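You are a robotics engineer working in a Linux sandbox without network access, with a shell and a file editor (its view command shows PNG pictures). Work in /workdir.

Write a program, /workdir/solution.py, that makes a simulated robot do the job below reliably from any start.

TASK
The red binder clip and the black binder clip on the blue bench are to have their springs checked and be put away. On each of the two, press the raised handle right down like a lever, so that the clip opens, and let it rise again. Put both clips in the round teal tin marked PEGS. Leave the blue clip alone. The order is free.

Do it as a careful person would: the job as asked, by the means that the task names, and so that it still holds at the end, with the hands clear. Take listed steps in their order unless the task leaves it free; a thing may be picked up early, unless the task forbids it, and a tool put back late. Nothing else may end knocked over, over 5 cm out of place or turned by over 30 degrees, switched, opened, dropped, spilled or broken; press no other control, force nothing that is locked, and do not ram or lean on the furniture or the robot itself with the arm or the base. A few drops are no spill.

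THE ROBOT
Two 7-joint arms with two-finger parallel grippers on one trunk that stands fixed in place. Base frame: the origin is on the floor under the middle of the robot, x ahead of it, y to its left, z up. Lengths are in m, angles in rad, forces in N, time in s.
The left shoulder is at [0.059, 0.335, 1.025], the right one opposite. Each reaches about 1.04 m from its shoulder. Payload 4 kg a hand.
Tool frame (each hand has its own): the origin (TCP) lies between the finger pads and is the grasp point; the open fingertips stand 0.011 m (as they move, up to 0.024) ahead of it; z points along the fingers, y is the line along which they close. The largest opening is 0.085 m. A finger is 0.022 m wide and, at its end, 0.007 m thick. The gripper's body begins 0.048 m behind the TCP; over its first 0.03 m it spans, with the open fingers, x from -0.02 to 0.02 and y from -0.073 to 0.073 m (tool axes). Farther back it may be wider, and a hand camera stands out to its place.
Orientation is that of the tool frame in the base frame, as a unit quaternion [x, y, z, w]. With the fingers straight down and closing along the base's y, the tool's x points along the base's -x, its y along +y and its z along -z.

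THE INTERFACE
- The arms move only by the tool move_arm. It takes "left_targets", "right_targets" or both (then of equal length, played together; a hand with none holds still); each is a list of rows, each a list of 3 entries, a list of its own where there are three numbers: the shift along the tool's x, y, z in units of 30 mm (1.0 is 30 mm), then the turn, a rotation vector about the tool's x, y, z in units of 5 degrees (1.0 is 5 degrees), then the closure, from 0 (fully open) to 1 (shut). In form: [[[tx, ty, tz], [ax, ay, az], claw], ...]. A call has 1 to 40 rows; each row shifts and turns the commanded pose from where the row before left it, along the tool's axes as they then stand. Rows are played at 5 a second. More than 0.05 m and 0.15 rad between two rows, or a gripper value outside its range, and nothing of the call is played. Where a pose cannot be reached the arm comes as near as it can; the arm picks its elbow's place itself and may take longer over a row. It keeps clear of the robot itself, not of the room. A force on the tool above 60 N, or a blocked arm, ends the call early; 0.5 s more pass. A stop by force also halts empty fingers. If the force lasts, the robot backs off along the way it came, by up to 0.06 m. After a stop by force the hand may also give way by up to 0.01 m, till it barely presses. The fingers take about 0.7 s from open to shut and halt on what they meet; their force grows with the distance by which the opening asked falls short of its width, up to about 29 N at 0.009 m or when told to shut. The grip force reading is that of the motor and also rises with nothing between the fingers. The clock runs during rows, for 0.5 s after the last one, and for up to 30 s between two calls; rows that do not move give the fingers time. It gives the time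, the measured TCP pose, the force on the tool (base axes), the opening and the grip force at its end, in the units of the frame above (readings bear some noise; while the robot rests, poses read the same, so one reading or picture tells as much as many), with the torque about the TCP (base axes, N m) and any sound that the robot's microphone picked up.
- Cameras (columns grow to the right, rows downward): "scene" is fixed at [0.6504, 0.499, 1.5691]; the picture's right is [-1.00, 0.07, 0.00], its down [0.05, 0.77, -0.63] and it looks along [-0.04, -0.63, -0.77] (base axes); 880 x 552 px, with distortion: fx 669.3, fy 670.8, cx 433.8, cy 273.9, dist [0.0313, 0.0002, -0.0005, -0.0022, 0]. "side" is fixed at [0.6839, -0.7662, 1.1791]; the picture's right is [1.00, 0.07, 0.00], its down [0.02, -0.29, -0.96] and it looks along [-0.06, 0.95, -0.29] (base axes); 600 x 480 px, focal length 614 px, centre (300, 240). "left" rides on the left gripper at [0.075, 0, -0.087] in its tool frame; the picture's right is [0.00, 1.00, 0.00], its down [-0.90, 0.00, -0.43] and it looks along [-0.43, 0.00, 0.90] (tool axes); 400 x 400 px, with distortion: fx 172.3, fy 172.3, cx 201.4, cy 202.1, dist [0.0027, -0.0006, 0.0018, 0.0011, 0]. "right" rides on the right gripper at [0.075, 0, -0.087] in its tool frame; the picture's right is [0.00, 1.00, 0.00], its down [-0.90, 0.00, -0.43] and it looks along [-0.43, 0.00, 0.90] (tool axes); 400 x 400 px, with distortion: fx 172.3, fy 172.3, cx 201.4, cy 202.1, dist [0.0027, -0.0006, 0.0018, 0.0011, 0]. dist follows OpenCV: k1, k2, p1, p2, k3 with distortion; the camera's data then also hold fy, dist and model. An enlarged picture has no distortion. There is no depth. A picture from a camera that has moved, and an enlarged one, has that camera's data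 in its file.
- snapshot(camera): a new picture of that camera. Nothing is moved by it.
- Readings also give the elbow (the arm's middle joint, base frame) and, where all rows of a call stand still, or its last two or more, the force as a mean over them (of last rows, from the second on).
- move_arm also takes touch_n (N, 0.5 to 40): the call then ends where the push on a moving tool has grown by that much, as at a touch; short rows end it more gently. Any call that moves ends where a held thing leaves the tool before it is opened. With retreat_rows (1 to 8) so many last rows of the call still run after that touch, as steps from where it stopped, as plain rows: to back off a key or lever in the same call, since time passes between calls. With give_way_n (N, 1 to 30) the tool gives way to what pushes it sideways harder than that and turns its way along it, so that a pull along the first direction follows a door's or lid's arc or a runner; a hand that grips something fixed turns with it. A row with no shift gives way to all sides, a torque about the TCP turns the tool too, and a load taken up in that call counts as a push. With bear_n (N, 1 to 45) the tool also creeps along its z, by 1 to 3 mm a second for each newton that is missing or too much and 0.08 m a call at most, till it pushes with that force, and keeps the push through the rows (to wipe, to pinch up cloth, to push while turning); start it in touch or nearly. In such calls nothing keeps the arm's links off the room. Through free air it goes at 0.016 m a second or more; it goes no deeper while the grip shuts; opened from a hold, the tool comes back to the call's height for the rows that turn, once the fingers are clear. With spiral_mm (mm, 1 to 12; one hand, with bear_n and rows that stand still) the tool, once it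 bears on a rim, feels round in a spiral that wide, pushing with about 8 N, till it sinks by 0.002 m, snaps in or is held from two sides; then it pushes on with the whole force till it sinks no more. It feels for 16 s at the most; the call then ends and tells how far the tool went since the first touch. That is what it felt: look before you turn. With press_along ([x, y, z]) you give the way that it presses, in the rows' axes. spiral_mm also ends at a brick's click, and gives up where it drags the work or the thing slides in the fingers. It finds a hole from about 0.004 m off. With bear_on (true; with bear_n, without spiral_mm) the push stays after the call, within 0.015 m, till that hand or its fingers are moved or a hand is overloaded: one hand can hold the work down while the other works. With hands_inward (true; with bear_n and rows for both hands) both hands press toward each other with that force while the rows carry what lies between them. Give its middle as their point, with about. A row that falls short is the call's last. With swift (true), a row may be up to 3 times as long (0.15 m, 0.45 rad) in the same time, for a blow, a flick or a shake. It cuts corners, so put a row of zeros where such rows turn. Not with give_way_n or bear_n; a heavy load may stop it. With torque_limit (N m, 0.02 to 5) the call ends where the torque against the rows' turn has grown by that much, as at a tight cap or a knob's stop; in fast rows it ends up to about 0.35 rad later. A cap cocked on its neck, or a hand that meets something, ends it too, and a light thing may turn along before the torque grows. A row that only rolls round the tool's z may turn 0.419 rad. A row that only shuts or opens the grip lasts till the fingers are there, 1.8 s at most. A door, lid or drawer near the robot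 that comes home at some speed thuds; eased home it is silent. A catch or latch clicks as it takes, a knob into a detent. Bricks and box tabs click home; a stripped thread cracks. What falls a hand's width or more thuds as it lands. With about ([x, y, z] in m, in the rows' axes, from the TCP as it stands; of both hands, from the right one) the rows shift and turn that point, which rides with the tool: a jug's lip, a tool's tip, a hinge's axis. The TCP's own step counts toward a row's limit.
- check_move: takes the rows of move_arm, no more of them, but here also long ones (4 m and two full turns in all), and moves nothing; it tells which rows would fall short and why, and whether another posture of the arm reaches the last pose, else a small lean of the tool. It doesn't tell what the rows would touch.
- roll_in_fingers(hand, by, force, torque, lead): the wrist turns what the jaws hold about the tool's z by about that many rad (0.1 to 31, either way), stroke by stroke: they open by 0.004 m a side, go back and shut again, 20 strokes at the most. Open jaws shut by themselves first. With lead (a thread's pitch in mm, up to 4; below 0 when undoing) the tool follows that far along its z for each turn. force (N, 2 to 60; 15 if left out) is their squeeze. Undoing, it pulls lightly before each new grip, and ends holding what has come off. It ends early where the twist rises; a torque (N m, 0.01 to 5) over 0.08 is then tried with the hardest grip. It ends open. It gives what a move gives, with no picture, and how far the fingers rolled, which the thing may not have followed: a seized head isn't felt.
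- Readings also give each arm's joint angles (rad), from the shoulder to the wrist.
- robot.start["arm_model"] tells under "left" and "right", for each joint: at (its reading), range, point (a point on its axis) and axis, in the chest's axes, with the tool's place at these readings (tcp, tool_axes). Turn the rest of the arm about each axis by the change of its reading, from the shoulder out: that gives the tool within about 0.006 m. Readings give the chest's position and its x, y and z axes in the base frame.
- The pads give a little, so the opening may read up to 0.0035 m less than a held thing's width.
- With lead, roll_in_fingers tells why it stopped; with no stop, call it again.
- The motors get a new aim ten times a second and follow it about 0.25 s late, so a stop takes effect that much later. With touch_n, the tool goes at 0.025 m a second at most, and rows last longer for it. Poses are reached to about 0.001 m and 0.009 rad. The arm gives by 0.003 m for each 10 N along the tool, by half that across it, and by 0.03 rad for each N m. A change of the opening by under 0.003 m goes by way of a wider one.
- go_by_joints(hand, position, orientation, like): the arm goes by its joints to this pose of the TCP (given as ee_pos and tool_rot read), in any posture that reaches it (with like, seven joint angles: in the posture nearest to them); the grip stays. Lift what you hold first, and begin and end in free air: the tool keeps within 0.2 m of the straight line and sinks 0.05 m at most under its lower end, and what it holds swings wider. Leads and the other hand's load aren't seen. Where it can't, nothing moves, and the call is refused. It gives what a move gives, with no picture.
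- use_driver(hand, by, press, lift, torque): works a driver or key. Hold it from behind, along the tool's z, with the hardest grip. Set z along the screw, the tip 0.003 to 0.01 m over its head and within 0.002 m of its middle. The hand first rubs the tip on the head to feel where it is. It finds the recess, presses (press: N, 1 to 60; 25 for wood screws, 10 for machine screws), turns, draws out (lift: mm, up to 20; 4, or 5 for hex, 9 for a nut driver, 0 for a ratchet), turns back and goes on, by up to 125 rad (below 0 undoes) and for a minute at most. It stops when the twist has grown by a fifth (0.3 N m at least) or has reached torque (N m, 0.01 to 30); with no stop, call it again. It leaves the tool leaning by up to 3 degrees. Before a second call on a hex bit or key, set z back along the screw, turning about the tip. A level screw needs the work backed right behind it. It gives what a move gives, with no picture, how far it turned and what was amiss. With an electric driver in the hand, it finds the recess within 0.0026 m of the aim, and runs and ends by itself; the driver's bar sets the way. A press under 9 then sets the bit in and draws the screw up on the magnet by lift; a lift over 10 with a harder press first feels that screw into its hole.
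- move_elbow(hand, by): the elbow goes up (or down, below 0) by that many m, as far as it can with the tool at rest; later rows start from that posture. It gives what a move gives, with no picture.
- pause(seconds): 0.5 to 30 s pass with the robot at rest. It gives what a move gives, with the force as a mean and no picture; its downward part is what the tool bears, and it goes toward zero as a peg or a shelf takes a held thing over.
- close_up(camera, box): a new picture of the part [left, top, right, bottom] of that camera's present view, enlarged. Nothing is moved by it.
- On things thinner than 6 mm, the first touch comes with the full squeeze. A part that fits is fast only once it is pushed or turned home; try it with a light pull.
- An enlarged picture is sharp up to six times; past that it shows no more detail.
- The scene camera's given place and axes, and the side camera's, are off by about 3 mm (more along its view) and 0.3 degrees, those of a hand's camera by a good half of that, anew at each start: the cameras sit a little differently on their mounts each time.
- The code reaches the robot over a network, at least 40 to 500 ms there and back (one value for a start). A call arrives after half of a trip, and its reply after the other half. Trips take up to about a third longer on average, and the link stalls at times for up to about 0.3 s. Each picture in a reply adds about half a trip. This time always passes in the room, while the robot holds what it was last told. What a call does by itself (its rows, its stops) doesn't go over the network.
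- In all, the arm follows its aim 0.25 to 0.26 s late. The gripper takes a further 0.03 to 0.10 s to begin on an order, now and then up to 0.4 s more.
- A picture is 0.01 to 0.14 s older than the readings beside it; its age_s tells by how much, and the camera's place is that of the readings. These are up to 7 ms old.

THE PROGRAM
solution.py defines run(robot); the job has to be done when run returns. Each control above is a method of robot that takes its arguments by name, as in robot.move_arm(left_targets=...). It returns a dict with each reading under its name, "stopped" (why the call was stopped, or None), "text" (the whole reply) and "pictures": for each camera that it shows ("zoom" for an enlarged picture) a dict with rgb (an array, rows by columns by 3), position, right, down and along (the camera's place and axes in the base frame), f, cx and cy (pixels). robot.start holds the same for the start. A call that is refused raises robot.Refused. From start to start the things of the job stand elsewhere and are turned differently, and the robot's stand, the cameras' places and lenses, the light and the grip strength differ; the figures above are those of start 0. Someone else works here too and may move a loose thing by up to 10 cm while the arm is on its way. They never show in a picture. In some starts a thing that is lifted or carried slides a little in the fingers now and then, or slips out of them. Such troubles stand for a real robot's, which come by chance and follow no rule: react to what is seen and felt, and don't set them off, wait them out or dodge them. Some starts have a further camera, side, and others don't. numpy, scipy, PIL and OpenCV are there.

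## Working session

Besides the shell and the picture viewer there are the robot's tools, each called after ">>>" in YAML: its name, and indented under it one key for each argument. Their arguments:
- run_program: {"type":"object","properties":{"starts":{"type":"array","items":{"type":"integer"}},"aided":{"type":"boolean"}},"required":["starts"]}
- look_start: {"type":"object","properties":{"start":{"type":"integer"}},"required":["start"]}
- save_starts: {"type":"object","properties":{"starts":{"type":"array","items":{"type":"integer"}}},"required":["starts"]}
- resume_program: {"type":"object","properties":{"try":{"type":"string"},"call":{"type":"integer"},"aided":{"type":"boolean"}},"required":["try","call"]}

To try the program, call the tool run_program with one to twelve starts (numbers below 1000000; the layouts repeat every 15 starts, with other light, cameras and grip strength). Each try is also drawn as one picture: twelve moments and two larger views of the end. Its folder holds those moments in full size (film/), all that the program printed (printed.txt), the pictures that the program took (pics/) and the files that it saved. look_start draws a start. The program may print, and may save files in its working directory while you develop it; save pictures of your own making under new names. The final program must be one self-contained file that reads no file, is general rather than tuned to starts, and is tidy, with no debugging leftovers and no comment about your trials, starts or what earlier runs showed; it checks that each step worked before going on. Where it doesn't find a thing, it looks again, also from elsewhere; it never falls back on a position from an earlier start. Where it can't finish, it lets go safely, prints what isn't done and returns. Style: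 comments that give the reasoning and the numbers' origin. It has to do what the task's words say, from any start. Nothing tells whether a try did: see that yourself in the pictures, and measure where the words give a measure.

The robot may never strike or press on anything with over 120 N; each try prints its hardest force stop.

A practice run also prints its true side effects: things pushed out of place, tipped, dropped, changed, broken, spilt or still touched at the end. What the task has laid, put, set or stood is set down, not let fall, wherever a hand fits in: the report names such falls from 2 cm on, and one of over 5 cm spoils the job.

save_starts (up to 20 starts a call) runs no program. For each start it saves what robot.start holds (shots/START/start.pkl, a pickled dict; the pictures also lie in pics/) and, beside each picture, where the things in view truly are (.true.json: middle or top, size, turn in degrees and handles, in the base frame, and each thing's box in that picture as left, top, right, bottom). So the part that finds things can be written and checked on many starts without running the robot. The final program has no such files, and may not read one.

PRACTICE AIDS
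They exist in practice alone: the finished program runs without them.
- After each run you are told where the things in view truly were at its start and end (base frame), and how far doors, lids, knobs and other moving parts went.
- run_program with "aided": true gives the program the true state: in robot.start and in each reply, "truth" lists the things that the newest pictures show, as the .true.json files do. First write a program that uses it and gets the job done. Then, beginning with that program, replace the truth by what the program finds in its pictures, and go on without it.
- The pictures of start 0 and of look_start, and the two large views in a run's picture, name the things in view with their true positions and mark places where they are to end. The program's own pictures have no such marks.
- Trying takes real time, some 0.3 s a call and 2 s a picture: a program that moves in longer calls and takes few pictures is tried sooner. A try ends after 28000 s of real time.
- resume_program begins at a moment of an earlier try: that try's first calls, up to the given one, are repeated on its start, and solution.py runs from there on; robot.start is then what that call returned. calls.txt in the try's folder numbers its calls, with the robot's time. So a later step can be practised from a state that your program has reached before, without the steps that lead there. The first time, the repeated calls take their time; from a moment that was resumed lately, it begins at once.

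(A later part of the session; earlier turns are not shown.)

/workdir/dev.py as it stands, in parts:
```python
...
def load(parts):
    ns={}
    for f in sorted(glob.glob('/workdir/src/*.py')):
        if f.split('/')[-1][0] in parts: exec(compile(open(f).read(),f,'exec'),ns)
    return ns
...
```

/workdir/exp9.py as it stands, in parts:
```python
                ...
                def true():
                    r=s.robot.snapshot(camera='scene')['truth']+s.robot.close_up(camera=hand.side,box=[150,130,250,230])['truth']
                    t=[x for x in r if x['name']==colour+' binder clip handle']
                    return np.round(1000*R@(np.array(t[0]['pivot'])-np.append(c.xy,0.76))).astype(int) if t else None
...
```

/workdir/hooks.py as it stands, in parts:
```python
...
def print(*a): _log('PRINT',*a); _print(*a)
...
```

```bash
cd /workdir; sed -n 1,250p src/g_job.py
```

```text
# ------------------------------------------------------------------- the job

TIN_SCORE = 0.45          # the tin fits with 0.55 or more, other things with under 0.36
# Camera stations 0.24 m over the bench, for the right hand and mirrored for the left:
# x, y, twist and outward lean. Their varied turns let the cameras' mounts be fitted.
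STATIONS = ((0.72, -0.18, -50, 10), (0.79, -0.10, 0, 25), (0.79, -0.28, 0, 18), (0.68, -0.30, 0, 5),
            (0.68, -0.07, 0, 8), (0.57, -0.08, 0, 3), (0.58, -0.30, 60, 0), (0.60, -0.10, 120, 5))

Load = collections.namedtuple("Load", "colour hand grip clip")


class Retry(Exception):
    """A step did not work out; the job goes on from a fresh look."""


class Replan(Exception):
    """A clip rests a little off the place that the step was planned for."""


class Hand:
    """One arm, moved by absolute poses. Indexing gives its latest reading of that name."""

    def __init__(self, robot, side):
        self.robot, self.side, self.reading = robot, side, robot.start
        self.opening, self.mirror = WIDEST, 1 if side == "right" else -1
        self.picture = robot.start["pictures"][side]
        self.camera = np.linalg.inv(self.pose) @ View(side, self.picture, np.zeros(6)).given
        self.rest = pose(tool_rotation(0, (0, 0)), [0.5, -0.3 * self.mirror, 1.03])

    def __getitem__(self, name):
        return self.reading[f"{self.side}_{name}"]

    @property
    def pose(self):
        return pose(Rotation.from_quat(self["tool_rot"]).as_matrix(), self["ee_pos"])

    @property
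    def holds(self):
        """Whether something about as wide as a clip keeps the fingers apart."""
        return max(self.opening + 0.002, 0.006) < self["gripper_width"] < 0.03

    @property
    def contorted(self):
        """At rest: whether the wrist has flipped or the elbow has sunk from its usual 1.41 m."""
        angles = self["joint angles"]
        return abs(angles[4]) > 1 or angles[5] < 0 or self["elbow"][2] < 1.25

    def near(self, T, distance, angle):
        return np.all(np.less(apart(self.pose, T), (distance, angle)))

    def play(self, poses, **options):
        """One row for each pose; False where something stopped the hand."""
        rows = []
        for A, B in zip([self.pose] + list(poses), poses):
            step = np.linalg.inv(A) @ B
            rows.append([(step[:3, 3] / 0.03).tolist(), (turn_vector(step[:3, :3]) / (5 * DEG)).tolist(),
                         1 - self.opening / WIDEST])
        try:
            self.reading = self.robot.move_arm(**{f"{self.side}_targets": rows}, **options)
        except self.robot.Refused as refusal:
            print(refusal)
            return False
        return not self.reading["stopped"]

    def go(self, corners, step=0.035, **options):
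        """Through the corners in rows of `step`, which sets the speed; a call takes 40 rows."""
        ends = [self.pose] + list(corners)
        poses = [T for A, B in zip(ends, ends[1:]) if max(apart(A, B)) > 1e-4 for T in path(self.side, A, B, step)]
        return all(self.play(poses[k:k + 40], **options) for k in range(0, len(poses), 40))

    def settle(self, T):
        """Long moves end up to 5 mm off; a short one takes that out."""
        return self.near(T, 0.0015, 0.015) or self.go([T], 0.003, touch_n=3)

    def lower(self, T, way=None):
        """In to T, the last part slowly and ready to stop at a touch. Returns how far short it ended."""
        way = T[:3, 2] if way is None else way
        for goal, step in ((shifted(T, -0.028 * way), 0.005), (T, 0.003)):
            if not (self.go([goal], step, touch_n=3) and self.settle(goal)):
                break
        return (T[:3, 3] - self.pose[:3, 3]) @ way

    def bear(self, force, shift=None):
        """Pushes straight down with that force for 2 s, standing still or sliding by `shift`.
        Returns the height that it comes to."""
        poses = [self.pose if shift is None else shifted(self.pose, shift * k / 10) for k in range(1, 11)]
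        self.play(poses, bear_n=force, bear_on=True, press_along=(-UP @ self.pose[:3, :3]).tolist())
        return self.pose[2, 3]

    def fingers(self, opening):
        if opening != self.opening:
            self.opening = opening
            self.play([self.pose] * 3)

    def unfold(self):
        """By the joints into the usual posture, elbow up, and then to the resting place."""
        R = tool_rotation(120 * DEG * self.mirror, (0, 0))
        try:
            self.reading = self.robot.go_by_joints(
                hand=self.side, position=[0.56, -0.17 * self.mirror, 1.05],
                orientation=Rotation.from_matrix(R).as_quat().tolist(), like=[0.3, 0.55, 0, 1.2, 0, 1.35, 1.8])
        except self.robot.Refused:
            print(f"The {self.side} arm unfolds by rows instead.")
        self.go([self.rest])


class Job:
    def __init__(self, robot):
        self.robot = robot
        self.hands = {side: Hand(robot, side) for side in SHOULDER}
        self.mounts = {camera: np.zeros(6) for camera in ("left", "right", "scene")}
        self.room, self.surveys, self.troubles = None, 0, 0
        self.felt = None          # the bench's height by touch
        self.trying, self.failed = [], []       # the option in use, and those that led to trouble
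        self.checked, self.stowed = set(), set()
        self.load = None          # the clip in a hand, and where it was taken from
        self.let_go = {}          # colour: the clip's balls as it was left, from the tin's middle
        self.reach_in = None      # tin_poses of both arms, while the tin stays where it is

    # Looking

    def snapshot(self, camera):
        return View(camera, self.robot.snapshot(camera=camera)["pictures"][camera], self.mounts[camera])

    def close_up(self, hand, xy, half=0.055):
        """An enlarged view of a spot from where the hand is, or None if it is out of the picture."""
        view, spot = View(hand.side, hand.picture, self.mounts[hand.side]), np.append(xy, self.room.level + 0.01)
        view.given = hand.pose @ hand.camera
        # A box of 66 px is the sixfold enlargement, past which there is no more detail.
        middle, size = view.project(spot)[0], max(half * view.focal[0] / view.rays(spot)[2], 33)
        box = np.rint(np.concatenate([middle - size, middle + size])).astype(int)
        box = np.clip(box, 0, np.tile(view.size, 2))
        if min(box[2:] - box[:2]) < 1.3 * size:
            return None
        try:
            picture = self.robot.close_up(camera=hand.side, box=box.tolist())["pictures"]["zoom"]
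        except self.robot.Refused:
            return None
        return View(hand.side, picture, self.mounts[hand.side])

    def views_from_above(self, xy, half=0.055):
        """Up to three enlarged views of a spot from different places; other ones after each survey."""
        options = viewpoints(self.room, xy)
        for option in options[(self.surveys - 1) % 3::3][:3] or options:
            try:
                view = self.close_up(self.travel(option.side, option.pose), xy, half)
            except Retry:
                continue
            if view:
                yield view

    def inspect(self, xy, *sights):
        """The clip near xy, if one view shows it clearly or two agree on it, earlier sights included."""
        sights = list(sights)
        for view in self.views_from_above(xy):
            sight = fit_clip(view, xy, self.room.level)
            if sight.score < LIKELY and not sights:
                break
            if sight.score > SURE or any(alike(sight.clip, other.clip) and sight.score + other.score > 2 * FAIR
                                         for other in sights):
                return sight
            sights.append(sight)
        return None

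    def survey(self):
        """Looks the whole bench over with both hands, and finds the tin and the clips anew."""
        self.park(*self.hands.values())
        views = [self.snapshot("scene")]
        # Each further survey looks from other places, up to 0.03 m nearer and 15 degrees turned.
        other = (0, 1, -1)[self.surveys % 3]
        for hand in self.hands.values():
            hand.fingers(STRADDLE)
            for x, y, twist, tilt in STATIONS:
                place = np.array([x - 0.03 * abs(other), y * hand.mirror, 1.0])
                lean = tilt * DEG * heading(bearing(hand.side, place))
                hand.go([pose(tool_rotation((twist + 15 * other) * DEG * hand.mirror, lean), place)])
                views.append(self.snapshot(hand.side))
            hand.go([hand.rest])
        self.surveys += 1
        level = calibrate(views, self.mounts, self.felt)
        tin, score = find_tin(views, level)
        if score < TIN_SCORE:
            raise Retry("The tin is not to be seen.")
        self.room, self.reach_in = Room(views, level, tin), None
        # The blue clip is looked for too, to tell it from the black one and to keep clear of it.
        sights = []
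        spots = [xy for xy in clip_spots(views, level, self.room.rough) if np.linalg.norm(xy - tin) > TIN_RADIUS]
        for xy in spots[:8]:
            if len(sights) + len(self.stowed) < 3:
                sight = self.inspect(xy)
                if sight and all(np.linalg.norm(sight.clip.xy - seen.clip.xy) > 0.018 for seen in sights):
                    sights.append(sight)
        self.room.clips = by_colour(sights)
        self.room.forget_clips()
        if self.felt is None:
            self.felt = self.feel_bench()
            self.room.level = calibrate(views, self.mounts, self.felt)

    def feel_bench(self):
        """The bench's height from a light touch, or None. Pictures give it only to 4 mm,
        and a leaning grip has less than that to spare."""
        options = bench_touches(self.room)
        if not options:
            return None
        _, side, T = options[0]
        hand = self.travel(side, backed(T, HOVER))
        hand.fingers(0.0)
        hand.lower(backed(T, 0.007))
        felt = hand.bear(4) - fingertip(0)
        hand.go([backed(T, HOVER)], 0.01)
        hand.fingers(STRADDLE)
        # Farther off than the pictures can be, it was not the bench.
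        return felt if abs(felt - self.room.level) < 0.007 else None

    def watch_tin(self, hand=None):
        """Whether the tin is seen where it was. One that has been moved is taken where it now is."""
        views = [self.snapshot("scene")] + ([self.snapshot(hand.side)] if hand else [])
        tin, score = find_tin(views, self.room.level, self.room.tin - 0.13, self.room.tin + 0.13)
        moved = np.linalg.norm(tin - self.room.tin) > 0.005
        if moved and score > TIN_SCORE:
            self.room.tin, self.reach_in = tin, None
        return not moved

    def is_in_tin(self, colour):
        """Whether the tin holds one clip more than before. Red on top of black shows by its colour alone."""
        tin, level = self.room.tin, self.room.level
        return any(len(clips_in_tin(view, tin, level)) > len(self.stowed)
                   or colour == "red" and red_in_tin(view, tin, level) for view in self.views_from_above(tin, 0.09))

    # Moving

    def park(self, *hands):
        for hand in hands:
            if hand.near(hand.rest, 0.02, 0.2):
                continue
            way = self.room and route(self.room, hand.side, hand.pose, hand.rest, hand_balls(STRADDLE))
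            hand.go(way or [shifted(hand.pose, (hand.rest[2, 3] - hand.pose[2, 3]) * UP), hand.rest])
            if hand.contorted:
                # On its way by the joints the hand may swing out by 0.2 m, so it starts high and near the middle.
                hand.go([shifted(hand.rest, [0, 0.17 * hand.mirror, 0.06])])
                hand.unfold()

    def travel(self, side, T, held=None):
        """Takes that hand to T, with the other one out of the way."""
        hand = self.hands[side]
        self.park(*(other for other in self.hands.values() if other is not hand))
        balls = hand_balls(STRADDLE)
        if held is not None:
```

```bash
cd /workdir; sed -n 251,490p src/g_job.py
```

```text
            balls = np.vstack([hand_balls(hand["gripper_width"]), clip_balls(held)])
        way = route(self.room, side, hand.pose, T, balls)
        if way is None:
            raise Retry("There is no free way for the hand.")
        arrived = hand.go(way, 0.035 if held is None else 0.02) and hand.near(T, 0.015, 0.1)
        if held is not None and not hand.holds:
            raise Retry("The clip slipped out of the fingers.")
        if not arrived:
            raise Retry("The hand was held up on its way.")
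        return hand

    def approach(self, colour, option):
        """Hovers before the pose and looks once more, since the clip may have been moved.
        Returns the hand and the pose fitted to where the clip is."""
        before, level, self.trying = self.room.clips[colour], self.room.level, [option]
        hand = self.travel(option.side, backed(option.pose, HOVER))
        view = self.close_up(hand, before.xy)
        sight = view and fit_clip(view, before.xy, level)
        if not sight or sight.score < (LIKELY if alike(sight.clip, before) else SURE):
            hints = [sight] if sight and sight.score > LIKELY else []
            sight, hand = self.inspect(before.xy, *hints), None
        if not sight or not (alike(sight.clip, before) or colour_of(sight) == colour):
            del self.room.clips[colour]
            raise Retry(f"The {colour} clip is not where it was.")
        self.room.clips[colour] = sight.clip
        if not alike(sight.clip, before):
            raise Replan
        T = placed(sight.clip, level) @ np.linalg.inv(placed(before, level)) @ option.pose
        return hand or self.travel(option.side, backed(T, HOVER)), T

    # The steps

    def pick(self, colour, option):
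        """Grips and lifts the clip. Returns the hand and the clip's pose in it."""
        hand, T = self.approach(colour, option)
        clip = self.room.clips[colour]
        if hand.lower(T) < 0.004:
            # Two handles give from 10 N on, so they get little more; one alone is firm.
            hand.fingers(0.016 if clip.rest == "standing" else 0.0)
        if not hand.holds or hand["gripper_width"] > WIDTH[clip.rest] + 0.004:
            hand.fingers(STRADDLE)
            hand.go([backed(T, HOVER)], 0.015)
            raise Retry(f"The grip on the {colour} clip missed.")
        self.load = Load(colour, hand, hand.pose, self.room.clips.pop(colour))
        hand.go([backed(T, 0.02)], 0.008)
        if not hand.holds:
            raise Retry("The clip slipped out of the fingers.")
        return hand, in_hand(self.load.grip, clip, self.room.level)

    def leave(self, way):
        """Opens just enough to let the clip go, and withdraws."""
        (_, hand, _, clip), self.load = self.load, None
        hand.fingers(LET_GO[clip.rest])
        hand.go(way, 0.007)
        hand.fingers(STRADDLE)

    def put_back(self):
        """After trouble, a clip still in the hand goes back to where it was taken from, or else straight down."""
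        colour, hand, grip, clip = self.load
        try:
            if hand.holds:
                self.travel(hand.side, backed(grip, 0.03), in_hand(grip, clip, self.room.level))
                hand.lower(grip)
                self.room.clips[colour] = clip
        except Retry:
            if hand.holds:
                hand.lower(shifted(hand.pose, (grip[2, 3] - hand.pose[2, 3]) * UP), -UP)
        self.leave([backed(hand.pose, HOVER)])

    def to_tin(self, colour):
        """The other clip's balls in the tin, after making sure that the ways into the tin are known."""
        if self.reach_in is None:
            self.reach_in = {side: tin_poses(self.room, side) for side in SHOULDER}
        return [ball for other, balls in self.let_go.items() if other != colour for ball in balls]

    def lay(self, colour, to_tin):
        """Takes the clip to a free spot and lays it on its face."""
        clip, choices = self.room.clips[colour], {}
        for grip in self.in_turn(grip_options(self.room, colour, clip, stretch=STRETCH + 0.005)):
            held = in_hand(grip.pose, clip, self.room.level)
            choices.setdefault((grip.side, *np.round(held[:3, 0], 1)), (grip, held))
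        plan = choices and plan_laying(self.room, colour, clip, list(choices.values())[:8], to_tin)
        if not plan:
            return self.drag(colour)
        grip, lying = plan
        hand, held = self.pick(colour, grip)
        T = placed(lying, self.room.level) @ release(held, clip.rest)
        self.travel(hand.side, shifted(T, 0.028 * UP), held)
        if hand.lower(T, -UP) > 0.012:
            raise Retry("Something is on the spot for the clip.")
        self.leave(way_out(hand.pose, lying.yaw, clip.rest))
        self.room.clips[colour] = lying

    def drag(self, colour):
        """Draws a clip out of an awkward place with a light push on its top."""
        options, shift = plan_drag(self.room, colour, self.room.clips[colour])
        if not options:
            del self.room.clips[colour]
            raise Retry(f"No hand gets at the {colour} clip.")
        hand, T = self.approach(colour, self.in_turn(options)[0])
        hand.fingers(0.0)
        hand.lower(T, -UP)
        hand.bear(4)
        hand.bear(4, shift)
        hand.go([backed(hand.pose, 0.05)], 0.005)
        hand.fingers(STRADDLE)
        # It may have tipped over and stayed behind.
        start = self.room.clips.pop(colour).xy
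        for share in (1, 0.35):
            sight = self.inspect(start + share * shift[:2])
            if sight and colour_of(sight) == colour:
                self.room.clips[colour] = sight.clip
                break

    def press(self, colour, option):
        """Presses the raised handle down to its stop and lets it rise."""
        hand, T = self.approach(colour, option)
        hand.fingers(0.0)
        hand.lower(shifted(T, 0.005 * UP), -UP)
        # The spring starts to give at 10 N. At about 23 N the handle's end is 10 mm down and meets its
        # stop with a thud. Unheard, the stop shows by more force bringing it no lower.
        top = bottom = hand.bear(5)
        at_stop = False
        if abs(top - T[2, 3]) < 0.006:
            for force in (26, 29, 33, 38, 44):
                before, bottom = bottom, hand.bear(force)
                home = hand.reading.get("heard") and top - bottom > 0.0095
                if home or before - bottom < 0.0006 or top - bottom > 0.015:
                    at_stop = 0.0088 < top - bottom < 0.015
                    break
        risen = top - hand.bear(5) < 0.002
        hand.go([shifted(hand.pose, 0.015 * UP)], 0.003)
        hand.go([backed(T, HOVER)], 0.015)
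        hand.fingers(STRADDLE)
        if not (at_stop and risen):
            raise Retry(f"The {colour} clip's handle did not go right down and up again.")
        self.checked.add(colour)

    def stow(self, colour, option):
        """Takes the lying clip to the tin and sets it down inside, going straight down and up."""
        hand, held = self.pick(colour, option)
        self.watch_tin()
        blocked = []
        for _ in range(4):
            taken = self.to_tin(colour)
            poses, costs = tin_costs(self.room, hand.side, self.reach_in[hand.side], held, taken)
            for T in blocked:
                costs[np.linalg.norm(poses[:, :2, 3] - T[:2, 3], axis=1) < 0.012] = np.inf
            if not np.isfinite(costs).any():
                break
            T = poses[costs.argmin()]
            above = drawn_in(hand.side, shifted(T, HOVER * UP), STRETCH + 0.005)
            self.travel(hand.side, above, held)
            if not self.watch_tin(hand):
                continue
            short = hand.lower(T, -UP)
            if not hand.holds:
                raise Retry("The clip slipped out of the fingers.")
            if short < 0.012:
                balls = apply(hand.pose @ held, BULK)[:, :2] - self.room.tin
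                self.let_go[colour] = np.column_stack([balls, (0.005, 0.010)])
                return self.leave([above])
            blocked.append(T)
            hand.go([above], 0.008)
        raise Retry("This hand finds no way into the tin.")

    def in_turn(self, options):
        """The options, best first, where one counts as worse the more it is like any that failed."""
        def doubt(option):
            gaps = [apart(option.pose, failed.pose) for failed in self.failed if failed.side == option.side]
            return sum(np.exp(-distance / 0.05 - angle / 0.5) for distance, angle in gaps)

        return sorted((option._replace(cost=option.cost + doubt(option)) for option in options),
                      key=lambda option: option.cost)

    def step(self, colour):
        """Does the next thing that a clip on the bench needs."""
        clip, taken = self.room.clips[colour], self.to_tin(colour)
        to_tin = costs_to_tin(self.room, self.reach_in, taken)
        if clip.rest == "lying":
            if colour in self.checked:
                action, options = self.stow, grip_options(self.room, colour, clip, to_tin)
            else:
                action, options = self.press, press_options(self.room, colour, clip)
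            if options:
                return action(colour, self.in_turn(options)[0])
        return self.lay(colour, to_tin)

    def recover(self, colour):
        """After trouble: empty hands, back at rest in their usual posture."""
        self.troubles += 1
        self.failed += self.trying
        if self.load:
            self.put_back()
        self.park(*self.hands.values())
        if self.room and self.troubles % 2 == 0:
            # Repeated trouble may come from a wrong map, so the clip is to be found anew.
            self.room.clips.pop(colour, None)

    def finish(self, colour):
        """Works on one clip till it is seen in the tin. That takes six rounds when all goes
        well; trouble may add more, and up to three surveys."""
        limit, searched = self.surveys + 3, False
        for _ in range(20):
            self.trying = []
            try:
                if self.room:
                    self.watch_tin()
                if self.room and colour in self.room.clips:
                    searched = False
                    self.step(colour)
                # A clip that got lost on its way is first looked for on the bench.
                elif (colour in self.let_go or searched and colour in self.checked) and self.is_in_tin(colour):
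                    return self.stowed.add(colour)
                elif self.surveys < limit:
                    self.survey()
                    searched = True
                else:
                    break
            except Replan:
                continue
            except Retry as trouble:
                print(trouble)
                self.recover(colour)

    def do(self):
        for hand in self.hands.values():
            hand.unfold()
        # A clip that could not be finished gets a second turn after the other.
        for colour in ("black", "red") * 2:
            if colour not in self.stowed:
                self.finish(colour)
        self.park(*self.hands.values())
        for colour in ("black", "red"):
            print(f"The {colour} clip: spring {'checked' if colour in self.checked else 'NOT checked'}, "
                  f"{'in the tin' if colour in self.stowed else 'NOT seen in the tin'}.")


def run(robot):
    Job(robot).do()
```

```bash
cd /workdir; head -30 runs/036_start121/calls.txt | cut -c1-260; ls runs/*start121 -d; ls runs/036_start121/pics | head; cat hooks.py; ls shots
```

```text
1 12.7 s go_by_joints
2 16.9 s move_arm
3 20.0 s go_by_joints
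4 24.2 s move_arm
5 24.4 s snapshot
6 26.3 s move_arm
7 28.7 s move_arm
8 28.9 s snapshot
9 31.7 s move_arm
10 31.9 s snapshot
11 33.8 s move_arm
12 34.0 s snapshot
13 35.7 s move_arm
14 35.9 s snapshot
15 38.1 s move_arm
16 38.2 s snapshot
17 39.8 s move_arm
18 40.0 s snapshot
19 43.0 s move_arm
20 43.2 s snapshot
21 46.0 s move_arm
22 46.1 s snapshot
23 50.7 s move_arm
24 52.6 s move_arm
25 55.3 s move_arm
26 55.5 s snapshot
27 58.5 s move_arm
28 58.7 s snapshot
29 60.7 s move_arm
30 60.8 s snapshot
runs/028_start121
runs/034_start121
runs/036_start121
000_left.json
000_left.png
000_right.json
000_right.png
000_scene.json
000_scene.png
000_side.json
000_side.png
007_scene.json
007_scene.png


# ---- development hooks
import time as _time, pickle as _pickle, traceback as _tb
def _log(*a):
    with open('log.txt','a') as f: f.write(' '.join(map(str,a))+'\n')
def _short(x):
    if isinstance(x,Hand): return x.side
    if isinstance(x,Clip): return '%s(%.4f,%.4f,%.0f)'%(x.rest,*x.xy,x.yaw/DEG)
    if isinstance(x,Option): return 'opt(%.1f %s %s)'%(x.cost,x.side,_short(x.pose))
    if isinstance(x,np.ndarray) and x.shape==(4,4):
        tw,le=twist_and_lean(x); return '[%.4f %.4f %.4f tw%.0f ln%.0f,%.0f]'%(*x[:3,3],tw/DEG,*(le/DEG))
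    if isinstance(x,np.ndarray) and x.size<8: return str(np.round(x,4))
    if isinstance(x,(list,tuple)): return '('+' '.join(_short(y) for y in x[:5])+')'
    if isinstance(x,(float,np.floating)): return '%.4f'%x if abs(x)>0.001 or x==0 else '%.5f'%x
    return type(x).__name__ if isinstance(x,(View,Room,dict,np.ndarray)) else str(x)
_print=print
def print(*a): _log('PRINT',*a); _print(*a)
def _wrap(owner,name,enter=False,skip=1):
    f=owner[name] if isinstance(owner,dict) else getattr(owner,name)
    def g(*a,**k):
        if enter: _log('>>',name,_short(list(a[skip:])))
        t=_time.process_time(); r=f(*a,**k)
        if not enter: _log('  ',name,_short(list(a[skip:])),'=',_short(r),'%.1fs'%(_time.process_time()-t))
        return r
    if isinstance(owner,dict): owner[name]=g
    else: setattr(owner,name,g)
for _n in ('survey','lay','press','stow','put_back','drag'): _wrap(Job,_n,True)
_wrap(Hand,'lower')
for _n in ('fit_clip','find_tin','calibrate','clips_in_tin','red_in_tin','plan_laying'): _wrap(globals(),_n,skip=9)
class _Robot:
    def __init__(s,r): s._r=r; s.start=r.start; s.Refused=r.Refused; s.n=0
    def __getattr__(s,name):
        def g(**k):
            r=getattr(s._r,name)(**k); s.n+=1
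            if name=='move_arm':
                side='left' if 'left_targets' in k else 'right'; rows=k[side+'_targets']
                T=pose(Rotation.from_quat(r[side+'_tool_rot']).as_matrix(),r[side+'_ee_pos'])
                heard=[l for l in r['text'].split('\n') if 'heard' in l]
                if T[2,3]<0.9 or r['stopped'] or heard:
                    _log('     #%d'%s.n,side[0],len(rows),_short(T),'w%.1f'%(1000*r[side+'_gripper_width']),'F%.0f'%np.linalg.norm(r[side+'_wrist_force']),{a:b for a,b in k.items() if a in('bear_n','touch_n')} or '',(r['stopped'] or '')[:110],*heard)
                q=r[side+'_joint angles']
                if q[5]<0.4 or abs(q[4])>1.4 or abs(q[2])>1.3 or abs(q[6])>2.8: _log('POSTURE #%d'%s.n,side[0],_short(T),q)
            if name=='close_up':
                o=''
                for t in r.get('truth') or []:
                    if t['name']=='binder clip': o+=' clip%s y%d t%d'%(t['centre'],t['yaw'],t['tilt'])
                    if t['name']=='peg tin': o+=' tin%s'%t['centre'][:2]
                _log('     #%d zoom'%s.n,o)
            return r
        return g
_run=run
def run(robot):
    try: _run(_Robot(robot))
    except Exception: _log(_tb.format_exc()); raise
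0
1
10
11
12
13
14
2
3
4
5
6
7
8
9
```

View /workdir/runs/036_start121/film/00_0s.png

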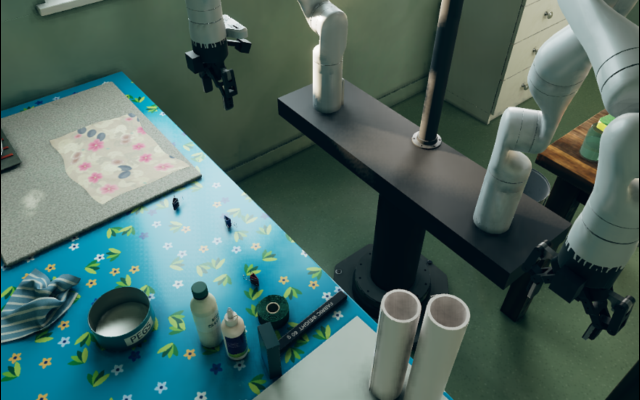

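```bash
cd /workdir; python3 - <<'E'
import pickle,json,glob,numpy as np
for s in range(15):
    st=pickle.load(open(f'shots/{s}/start.pkl','rb'))
    print(s,'L',st['left_ee_pos'],st['left_tool_rot'],st['left_joint angles'],st['left_elbow'])
    print('   R',st['right_ee_pos'],st['right_tool_rot'],st['right_joint angles'],st['right_elbow'])
    seen={}
    for f in glob.glob(f'shots/{s}/pics/*.true.json'):
        d=json.load(open(f))
        d=d if isinstance(d,list) else d.get('things',d)
        for t in d:
            c=t.get('centre') or t.get('top') or t.get('middle')
            if c and 'size' in t and c[2]+t['size'][2]/2>0.95: seen[(t['name'],tuple(c))]=t['size']
    for k,v in seen.items(): print('      ',k,v)
E
```

```text
0 L [0.4234, 0.1794, 1.0791] [0.0, 1.0, 0.0, 0.0] [-0.187, 0.278, -0.766, 1.51, 0.194, 1.433, 2.553] [0.1659, 0.3567, 1.4301]
   R [0.4171, -0.1941, 1.1084] [0.0, 1.0, 0.001, 0.001] [-0.408, 0.304, -1.052, 1.456, 0.262, 1.532, 2.508] [0.1634, -0.3873, 1.4263]
       ('lining roll', (0.585, 0.537, 0.895)) [0.06, 0.06, 0.26]
1 L [0.4258, 0.1736, 1.0666] [0.0, 1.0, 0.0, 0.0] [-0.265, 0.337, -0.927, 1.527, 0.271, 1.414, 2.466] [0.1862, 0.37, 1.423]
   R [0.4186, -0.1905, 1.1056] [0.0, 1.0, 0.001, 0.001] [-0.384, 0.307, -1.033, 1.456, 0.264, 1.524, 2.501] [0.1712, -0.3861, 1.4262]
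       ('lining roll', (0.585, 0.487, 0.895)) [0.06, 0.06, 0.26]
       ('lining roll', (0.562, 0.553, 0.915)) [0.06, 0.06, 0.3]
2 L [0.4384, 0.1384, 1.0591] [0.0, 1.0, 0.0, 0.0] [0.152, 0.312, -0.435, 1.475, 0.131, 1.384, 2.548] [0.1841, 0.3176, 1.4268]
   R [0.422, -0.1833, 1.0937] [0.0, 1.0, 0.001, 0.001] [-0.244, 0.278, -0.836, 1.477, 0.204, 1.477, 2.548] [0.1642, -0.3648, 1.4301]
3 L [0.4921, 0.2306, 1.0645] [0.0, 1.0, 0.0, 0.0] [-0.077, 0.356, -0.44, 1.398, 0.15, 1.419, 2.78] [0.2019, 0.3468, 1.4186]
   R [0.4445, -0.1174, 1.0393] [0.0, 1.0, 0.0, 0.0] [0.119, 0.38, -0.56, 1.471, 0.202, 1.347, 2.449] [0.2109, -0.3191, 1.417]
       ('lining roll', (0.635, 0.537, 0.895)) [0.06, 0.06, 0.26]
4 L [0.4463, 0.1111, 1.0852] [0.0, 1.0, 0.0, 0.0] [0.223, 0.349, -0.429, 1.339, 0.143, 1.485, 2.499] [0.1994, 0.3032, 1.4197]
   R [0.4768, -0.2607, 1.0569] [0.001, 1.0, 0.0, 0.0] [-0.609, 0.588, -1.33, 1.471, 0.571, 1.522, 2.435] [0.2404, -0.4711, 1.3812]
5 L [0.4118, 0.2043, 1.1031] [0.0, 1.0, 0.0, 0.0] [-0.072, 0.176, -0.501, 1.504, 0.086, 1.484, 2.71] [0.1313, 0.3389, 1.4408]
   R [0.4193, -0.189, 1.0777] [0.0, 1.0, 0.001, 0.001] [-0.291, 0.281, -0.876, 1.532, 0.216, 1.428, 2.545] [0.1644, -0.3692, 1.4268]
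6 L [0.43, 0.1631, 1.0641] [0.0, 1.0, 0.0, 0.0] [-0.192, 0.342, -0.86, 1.51, 0.262, 1.408, 2.459] [0.1906, 0.3647, 1.4239]
   R [0.427, -0.17, 1.0715] [0.0, 1.0, 0.0, 0.0] [-0.215, 0.323, -0.86, 1.506, 0.246, 1.424, 2.485] [0.1874, -0.3636, 1.4231]
7 L [0.3997, 0.2274, 1.1175] [0.0, 1.0, 0.0, 0.001] [-0.572, 0.215, -1.072, 1.503, 0.188, 1.534, 2.646] [0.1261, 0.3844, 1.4376]
   R [0.4494, -0.0973, 1.0913] [0.0, 1.0, 0.0, 0.0] [0.272, 0.37, -0.407, 1.286, 0.143, 1.513, 2.48] [0.2056, -0.2979, 1.4177]
8 L [0.4364, 0.1441, 1.1241] [0.0, 1.0, 0.0, 0.002] [0.08, 0.295, -0.539, 1.3, 0.152, 1.583, 2.543] [0.1802, 0.3276, 1.4312]
   R [0.5051, -0.2006, 1.0331] [0.0, 1.0, 0.0, 0.0] [-0.215, 0.503, -0.81, 1.4, 0.361, 1.393, 2.546] [0.2518, -0.3792, 1.4]
9 L [0.4036, 0.2201, 1.0864] [0.0, 1.0, 0.0, 0.0] [-0.634, 0.325, -1.264, 1.574, 0.311, 1.47, 2.496] [0.1574, 0.4162, 1.4265]
   R [0.4227, -0.1811, 1.1325] [0.0, 1.0, 0.0, 0.0] [-0.206, 0.269, -0.812, 1.354, 0.194, 1.599, 2.56] [0.1617, -0.3581, 1.432]
       ('lining roll', (0.585, 0.537, 0.895)) [0.06, 0.06, 0.26]
       ('lining roll', (0.562, 0.603, 0.915)) [0.06, 0.06, 0.3]
10 L [0.4081, 0.212, 1.0988] [0.0, 1.0, 0.0, 0.0] [-0.232, 0.182, -0.674, 1.531, 0.113, 1.47, 2.697] [0.1279, 0.3544, 1.4375]
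   R [0.4258, -0.1732, 1.1196] [0.0, 1.0, 0.0, 0.0] [-0.065, 0.255, -0.628, 1.379, 0.148, 1.555, 2.59] [0.1633, -0.3438, 1.4318]
       ('lining roll', (0.635, 0.537, 0.895)) [0.06, 0.06, 0.26]
11 L [0.3997, 0.2277, 1.1051] [-0.001, 1.0, 0.0, 0.0] [-0.529, 0.201, -0.998, 1.541, 0.169, 1.492, 2.667] [0.1213, 0.3764, 1.4357]
   R [0.4473, -0.1072, 1.0338] [0.0, 1.0, 0.0, 0.0] [0.134, 0.403, -0.574, 1.459, 0.22, 1.342, 2.419] [0.2195, -0.3141, 1.4132]
12 L [0.4307, 0.161, 1.0808] [0.0, 1.0, 0.0, 0.0] [-0.288, 0.4, -1.063, 1.457, 0.349, 1.487, 2.374] [0.2103, 0.3828, 1.4145]
   R [0.3928, -0.2398, 1.1038] [0.001, 1.0, 0.001, 0.001] [-0.808, 0.361, -1.478, 1.569, 0.361, 1.538, 2.466] [0.1539, -0.4363, 1.4202]
13 L [0.4493, 0.0986, 1.1196] [0.0, 1.0, 0.0, 0.0] [0.298, 0.361, -0.372, 1.204, 0.129, 1.599, 2.498] [0.2021, 0.2956, 1.4166]
   R [0.4833, -0.2486, 1.0781] [0.001, 1.0, 0.0, 0.001] [-0.52, 0.525, -1.197, 1.389, 0.485, 1.546, 2.505] [0.2344, -0.4392, 1.3922]
14 L [0.4317, 0.1578, 1.0747] [0.0, 1.0, 0.0, 0.0] [0.049, 0.279, -0.515, 1.477, 0.138, 1.422, 2.574] [0.1721, 0.3321, 1.4327]
   R [0.4232, -0.1798, 1.0903] [0.0, 1.0, 0.0, 0.0] [-0.284, 0.309, -0.925, 1.477, 0.246, 1.478, 2.501] [0.1754, -0.3697, 1.4281]
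```

```bash
cd /workdir; for d in runs/0{22,25,28,31,34,36}_start*; do python3 - "$d" <<'E'
import sys,json,glob
d=sys.argv[1]
j=json.load(open(d+'/pics/000_left.json')); k=json.load(open(d+'/pics/000_right.json'))
print(d, int(d.split('start')[1])%15, j['position'], k['position'])
E
done
```

```text
runs/022_start100 10 [0.3517, 0.1701, 1.1587] [0.4338, -0.1916, 1.1118]
runs/022_start101 11 [0.4357, 0.3027, 1.1102] [0.3676, -0.1246, 1.1322]
runs/022_start102 12 [0.3663, 0.1281, 1.1495] [0.3475, -0.1821, 1.219]
runs/022_start103 13 [0.3786, 0.0689, 1.1944] [0.4022, -0.2613, 1.139]
runs/022_start104 14 [0.4403, 0.1742, 1.1126] [0.4104, -0.2436, 1.162]
runs/022_start105 0 [0.4093, 0.2457, 1.1272] [0.4219, -0.2212, 1.1347]
runs/022_start106 1 [0.2432, 0.5639, 1.1368] [0.3958, -0.2724, 1.1561]
runs/022_start107 2 [0.4172, 0.2287, 1.1349] [0.3505, -0.1755, 1.18]
runs/025_start108 3 [0.3881, 0.2839, 1.1169] [0.3695, -0.1169, 1.2061]
runs/025_start109 4 [0.3734, 0.1003, 1.1509] [0.3827, -0.2935, 1.1868]
runs/025_start110 5 [0.344, 0.19, 1.2119] [0.4248, -0.2124, 1.1427]
runs/025_start111 6 [0.3579, 0.1543, 1.2112] [0.4067, -0.2504, 1.1445]
runs/025_start112 7 [0.3285, 0.2218, 1.207] [0.3707, -0.1099, 1.1552]
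runs/025_start113 8 [0.4341, 0.1885, 1.1337] [0.3564, -0.1602, 1.1634]
runs/025_start114 9 [0.4405, 0.1696, 1.1257] [0.3564, -0.1602, 1.1827]
runs/025_start115 10 [0.3438, 0.1885, 1.1824] [0.4375, -0.1818, 1.1139]
runs/025_start116 11 [0.4094, 0.2475, 1.1133] [0.3649, -0.1323, 1.195]
runs/028_start117 12 [0.3509, 0.1739, 1.1512] [0.4081, -0.2487, 1.1264]
runs/028_start118 13 [0.3644, 0.1329, 1.1945] [0.3761, -0.3037, 1.1413]
runs/028_start119 14 [0.3659, 0.1299, 1.2023] [0.4068, -0.2517, 1.1301]
runs/028_start120 0 [0.3511, 0.1712, 1.1744] [0.3667, -0.1289, 1.1644]
runs/028_start121 1 [0.3375, 0.6469, 1.127] [0.4358, -0.1838, 1.1198]
runs/028_start122 2 [0.3396, 0.2003, 1.1788] [0.3396, -0.1972, 1.2171]
runs/028_start123 3 [0.2151, 0.5914, 1.1768] [0.3655, -0.1325, 1.1854]
runs/028_start124 4 [0.3626, 0.1406, 1.1369] [0.3947, -0.2735, 1.1123]
runs/031_start117 12 [0.3509, 0.1739, 1.1512] [0.4081, -0.2487, 1.1264]
runs/031_start127 7 [0.419, 0.2245, 1.1452] [0.3709, -0.1149, 1.2169]
runs/031_start129 9 [0.4007, 0.2619, 1.17] [0.4434, -0.1633, 1.1285]
runs/031_start132 12 [0.3535, 0.166, 1.1872] [0.3498, -0.1769, 1.1939]
runs/031_start142 7 [0.4151, 0.2368, 1.1317] [0.3537, -0.1647, 1.1502]
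runs/031_start147 12 [0.3582, 0.1554, 1.1561] [0.3544, -0.1631, 1.1975]
runs/034_start118 13 [0.3644, 0.1329, 1.1945] [0.3761, -0.3037, 1.1413]
runs/034_start121 1 [0.3375, 0.6469, 1.127] [0.4358, -0.1838, 1.1198]
runs/034_start132 12 [0.3535, 0.166, 1.1872] [0.3498, -0.1769, 1.1939]
runs/036_start118 13 [0.3644, 0.1329, 1.1945] [0.3761, -0.3037, 1.1413]
runs/036_start121 1 [0.3375, 0.6469, 1.127] [0.4358, -0.1838, 1.1198]
```

>>> save_starts:
  starts: [106,121,123,300,301,302,303,304,305,306,307,308,309,310,311,312,313,314,315,316]

```text
shots/106: start.pkl, pics/000_scene.true.json, pics/000_right.true.json, pics/000_left.true.json, pics/000_side.true.json
shots/121: start.pkl, pics/000_scene.true.json, pics/000_right.true.json, pics/000_left.true.json, pics/000_side.true.json
shots/123: start.pkl, pics/000_scene.true.json, pics/000_right.true.json, pics/000_left.true.json, pics/000_side.true.json
shots/300: start.pkl, pics/000_scene.true.json, pics/000_right.true.json, pics/000_left.true.json, pics/000_side.true.json
shots/301: start.pkl, pics/000_scene.true.json, pics/000_right.true.json, pics/000_left.true.json, pics/000_side.true.json
shots/302: start.pkl, pics/000_scene.true.json, pics/000_right.true.json, pics/000_left.true.json, pics/000_side.true.json
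shots/303: start.pkl, pics/000_scene.true.json, pics/000_right.true.json, pics/000_left.true.json, pics/000_side.true.json
shots/304: start.pkl, pics/000_scene.true.json, pics/000_right.true.json, pics/000_left.true.json, pics/000_side.true.json
shots/305: start.pkl, pics/000_scene.true.json, pics/000_right.true.json, pics/000_left.true.json, pics/000_side.true.json
shots/306: start.pkl, pics/000_scene.true.json, pics/000_right.true.json, pics/000_left.true.json, pics/000_side.true.json
shots/307: start.pkl, pics/000_scene.true.json, pics/000_right.true.json, pics/000_left.true.json, pics/000_side.true.json
shots/308: start.pkl, pics/000_scene.true.json, pics/000_right.true.json, pics/000_left.true.json, pics/000_side.true.json
shots/309: start.pkl, pics/000_scene.true.json, pics/000_right.true.json, pics/000_left.true.json, pics/000_side.true.json
shots/310: start.pkl, pics/000_scene.true.json, pics/000_right.true.json, pics/000_left.true.json, pics/000_side.true.json
shots/311: start.pkl, pics/000_scene.true.json, pics/000_right.true.json, pics/000_left.true.json, pics/000_side.true.json
shots/312: start.pkl, pics/000_scene.true.json, pics/000_right.true.json, pics/000_left.true.json, pics/000_side.true.json
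shots/313: start.pkl, pics/000_scene.true.json, pics/000_right.true.json, pics/000_left.true.json, pics/000_side.true.json
shots/314: start.pkl, pics/000_scene.true.json, pics/000_right.true.json, pics/000_left.true.json, pics/000_side.true.json
shots/315: start.pkl, pics/000_scene.true.json, pics/000_right.true.json, pics/000_left.true.json, pics/000_side.true.json
shots/316: start.pkl, pics/000_scene.true.json, pics/000_right.true.json, pics/000_left.true.json, pics/000_side.true.json
```

>>> save_starts:
  starts: [317,318,319,320,321,322,323,324,325,326,327,328,329,330,331,332,333,334,335,336]

```text
shots/317: start.pkl, pics/000_scene.true.json, pics/000_right.true.json, pics/000_left.true.json, pics/000_side.true.json
shots/318: start.pkl, pics/000_scene.true.json, pics/000_right.true.json, pics/000_left.true.json, pics/000_side.true.json
shots/319: start.pkl, pics/000_scene.true.json, pics/000_right.true.json, pics/000_left.true.json, pics/000_side.true.json
shots/320: start.pkl, pics/000_scene.true.json, pics/000_right.true.json, pics/000_left.true.json, pics/000_side.true.json
shots/321: start.pkl, pics/000_scene.true.json, pics/000_right.true.json, pics/000_left.true.json, pics/000_side.true.json
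shots/322: start.pkl, pics/000_scene.true.json, pics/000_right.true.json, pics/000_left.true.json, pics/000_side.true.json
shots/323: start.pkl, pics/000_scene.true.json, pics/000_right.true.json, pics/000_left.true.json, pics/000_side.true.json
shots/324: start.pkl, pics/000_scene.true.json, pics/000_right.true.json, pics/000_left.true.json, pics/000_side.true.json
shots/325: start.pkl, pics/000_scene.true.json, pics/000_right.true.json, pics/000_left.true.json, pics/000_side.true.json
shots/326: start.pkl, pics/000_scene.true.json, pics/000_right.true.json, pics/000_left.true.json, pics/000_side.true.json
shots/327: start.pkl, pics/000_scene.true.json, pics/000_right.true.json, pics/000_left.true.json, pics/000_side.true.json
shots/328: start.pkl, pics/000_scene.true.json, pics/000_right.true.json, pics/000_left.true.json, pics/000_side.true.json
shots/329: start.pkl, pics/000_scene.true.json, pics/000_right.true.json, pics/000_left.true.json, pics/000_side.true.json
shots/330: start.pkl, pics/000_scene.true.json, pics/000_right.true.json, pics/000_left.true.json, pics/000_side.true.json
shots/331: start.pkl, pics/000_scene.true.json, pics/000_right.true.json, pics/000_left.true.json, pics/000_side.true.json
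shots/332: start.pkl, pics/000_scene.true.json, pics/000_right.true.json, pics/000_left.true.json, pics/000_side.true.json
shots/333: start.pkl, pics/000_scene.true.json, pics/000_right.true.json, pics/000_left.true.json, pics/000_side.true.json
shots/334: start.pkl, pics/000_scene.true.json, pics/000_right.true.json, pics/000_left.true.json, pics/000_side.true.json
shots/335: start.pkl, pics/000_scene.true.json, pics/000_right.true.json, pics/000_left.true.json, pics/000_side.true.json
shots/336: start.pkl, pics/000_scene.true.json, pics/000_right.true.json, pics/000_left.true.json, pics/000_side.true.json
```

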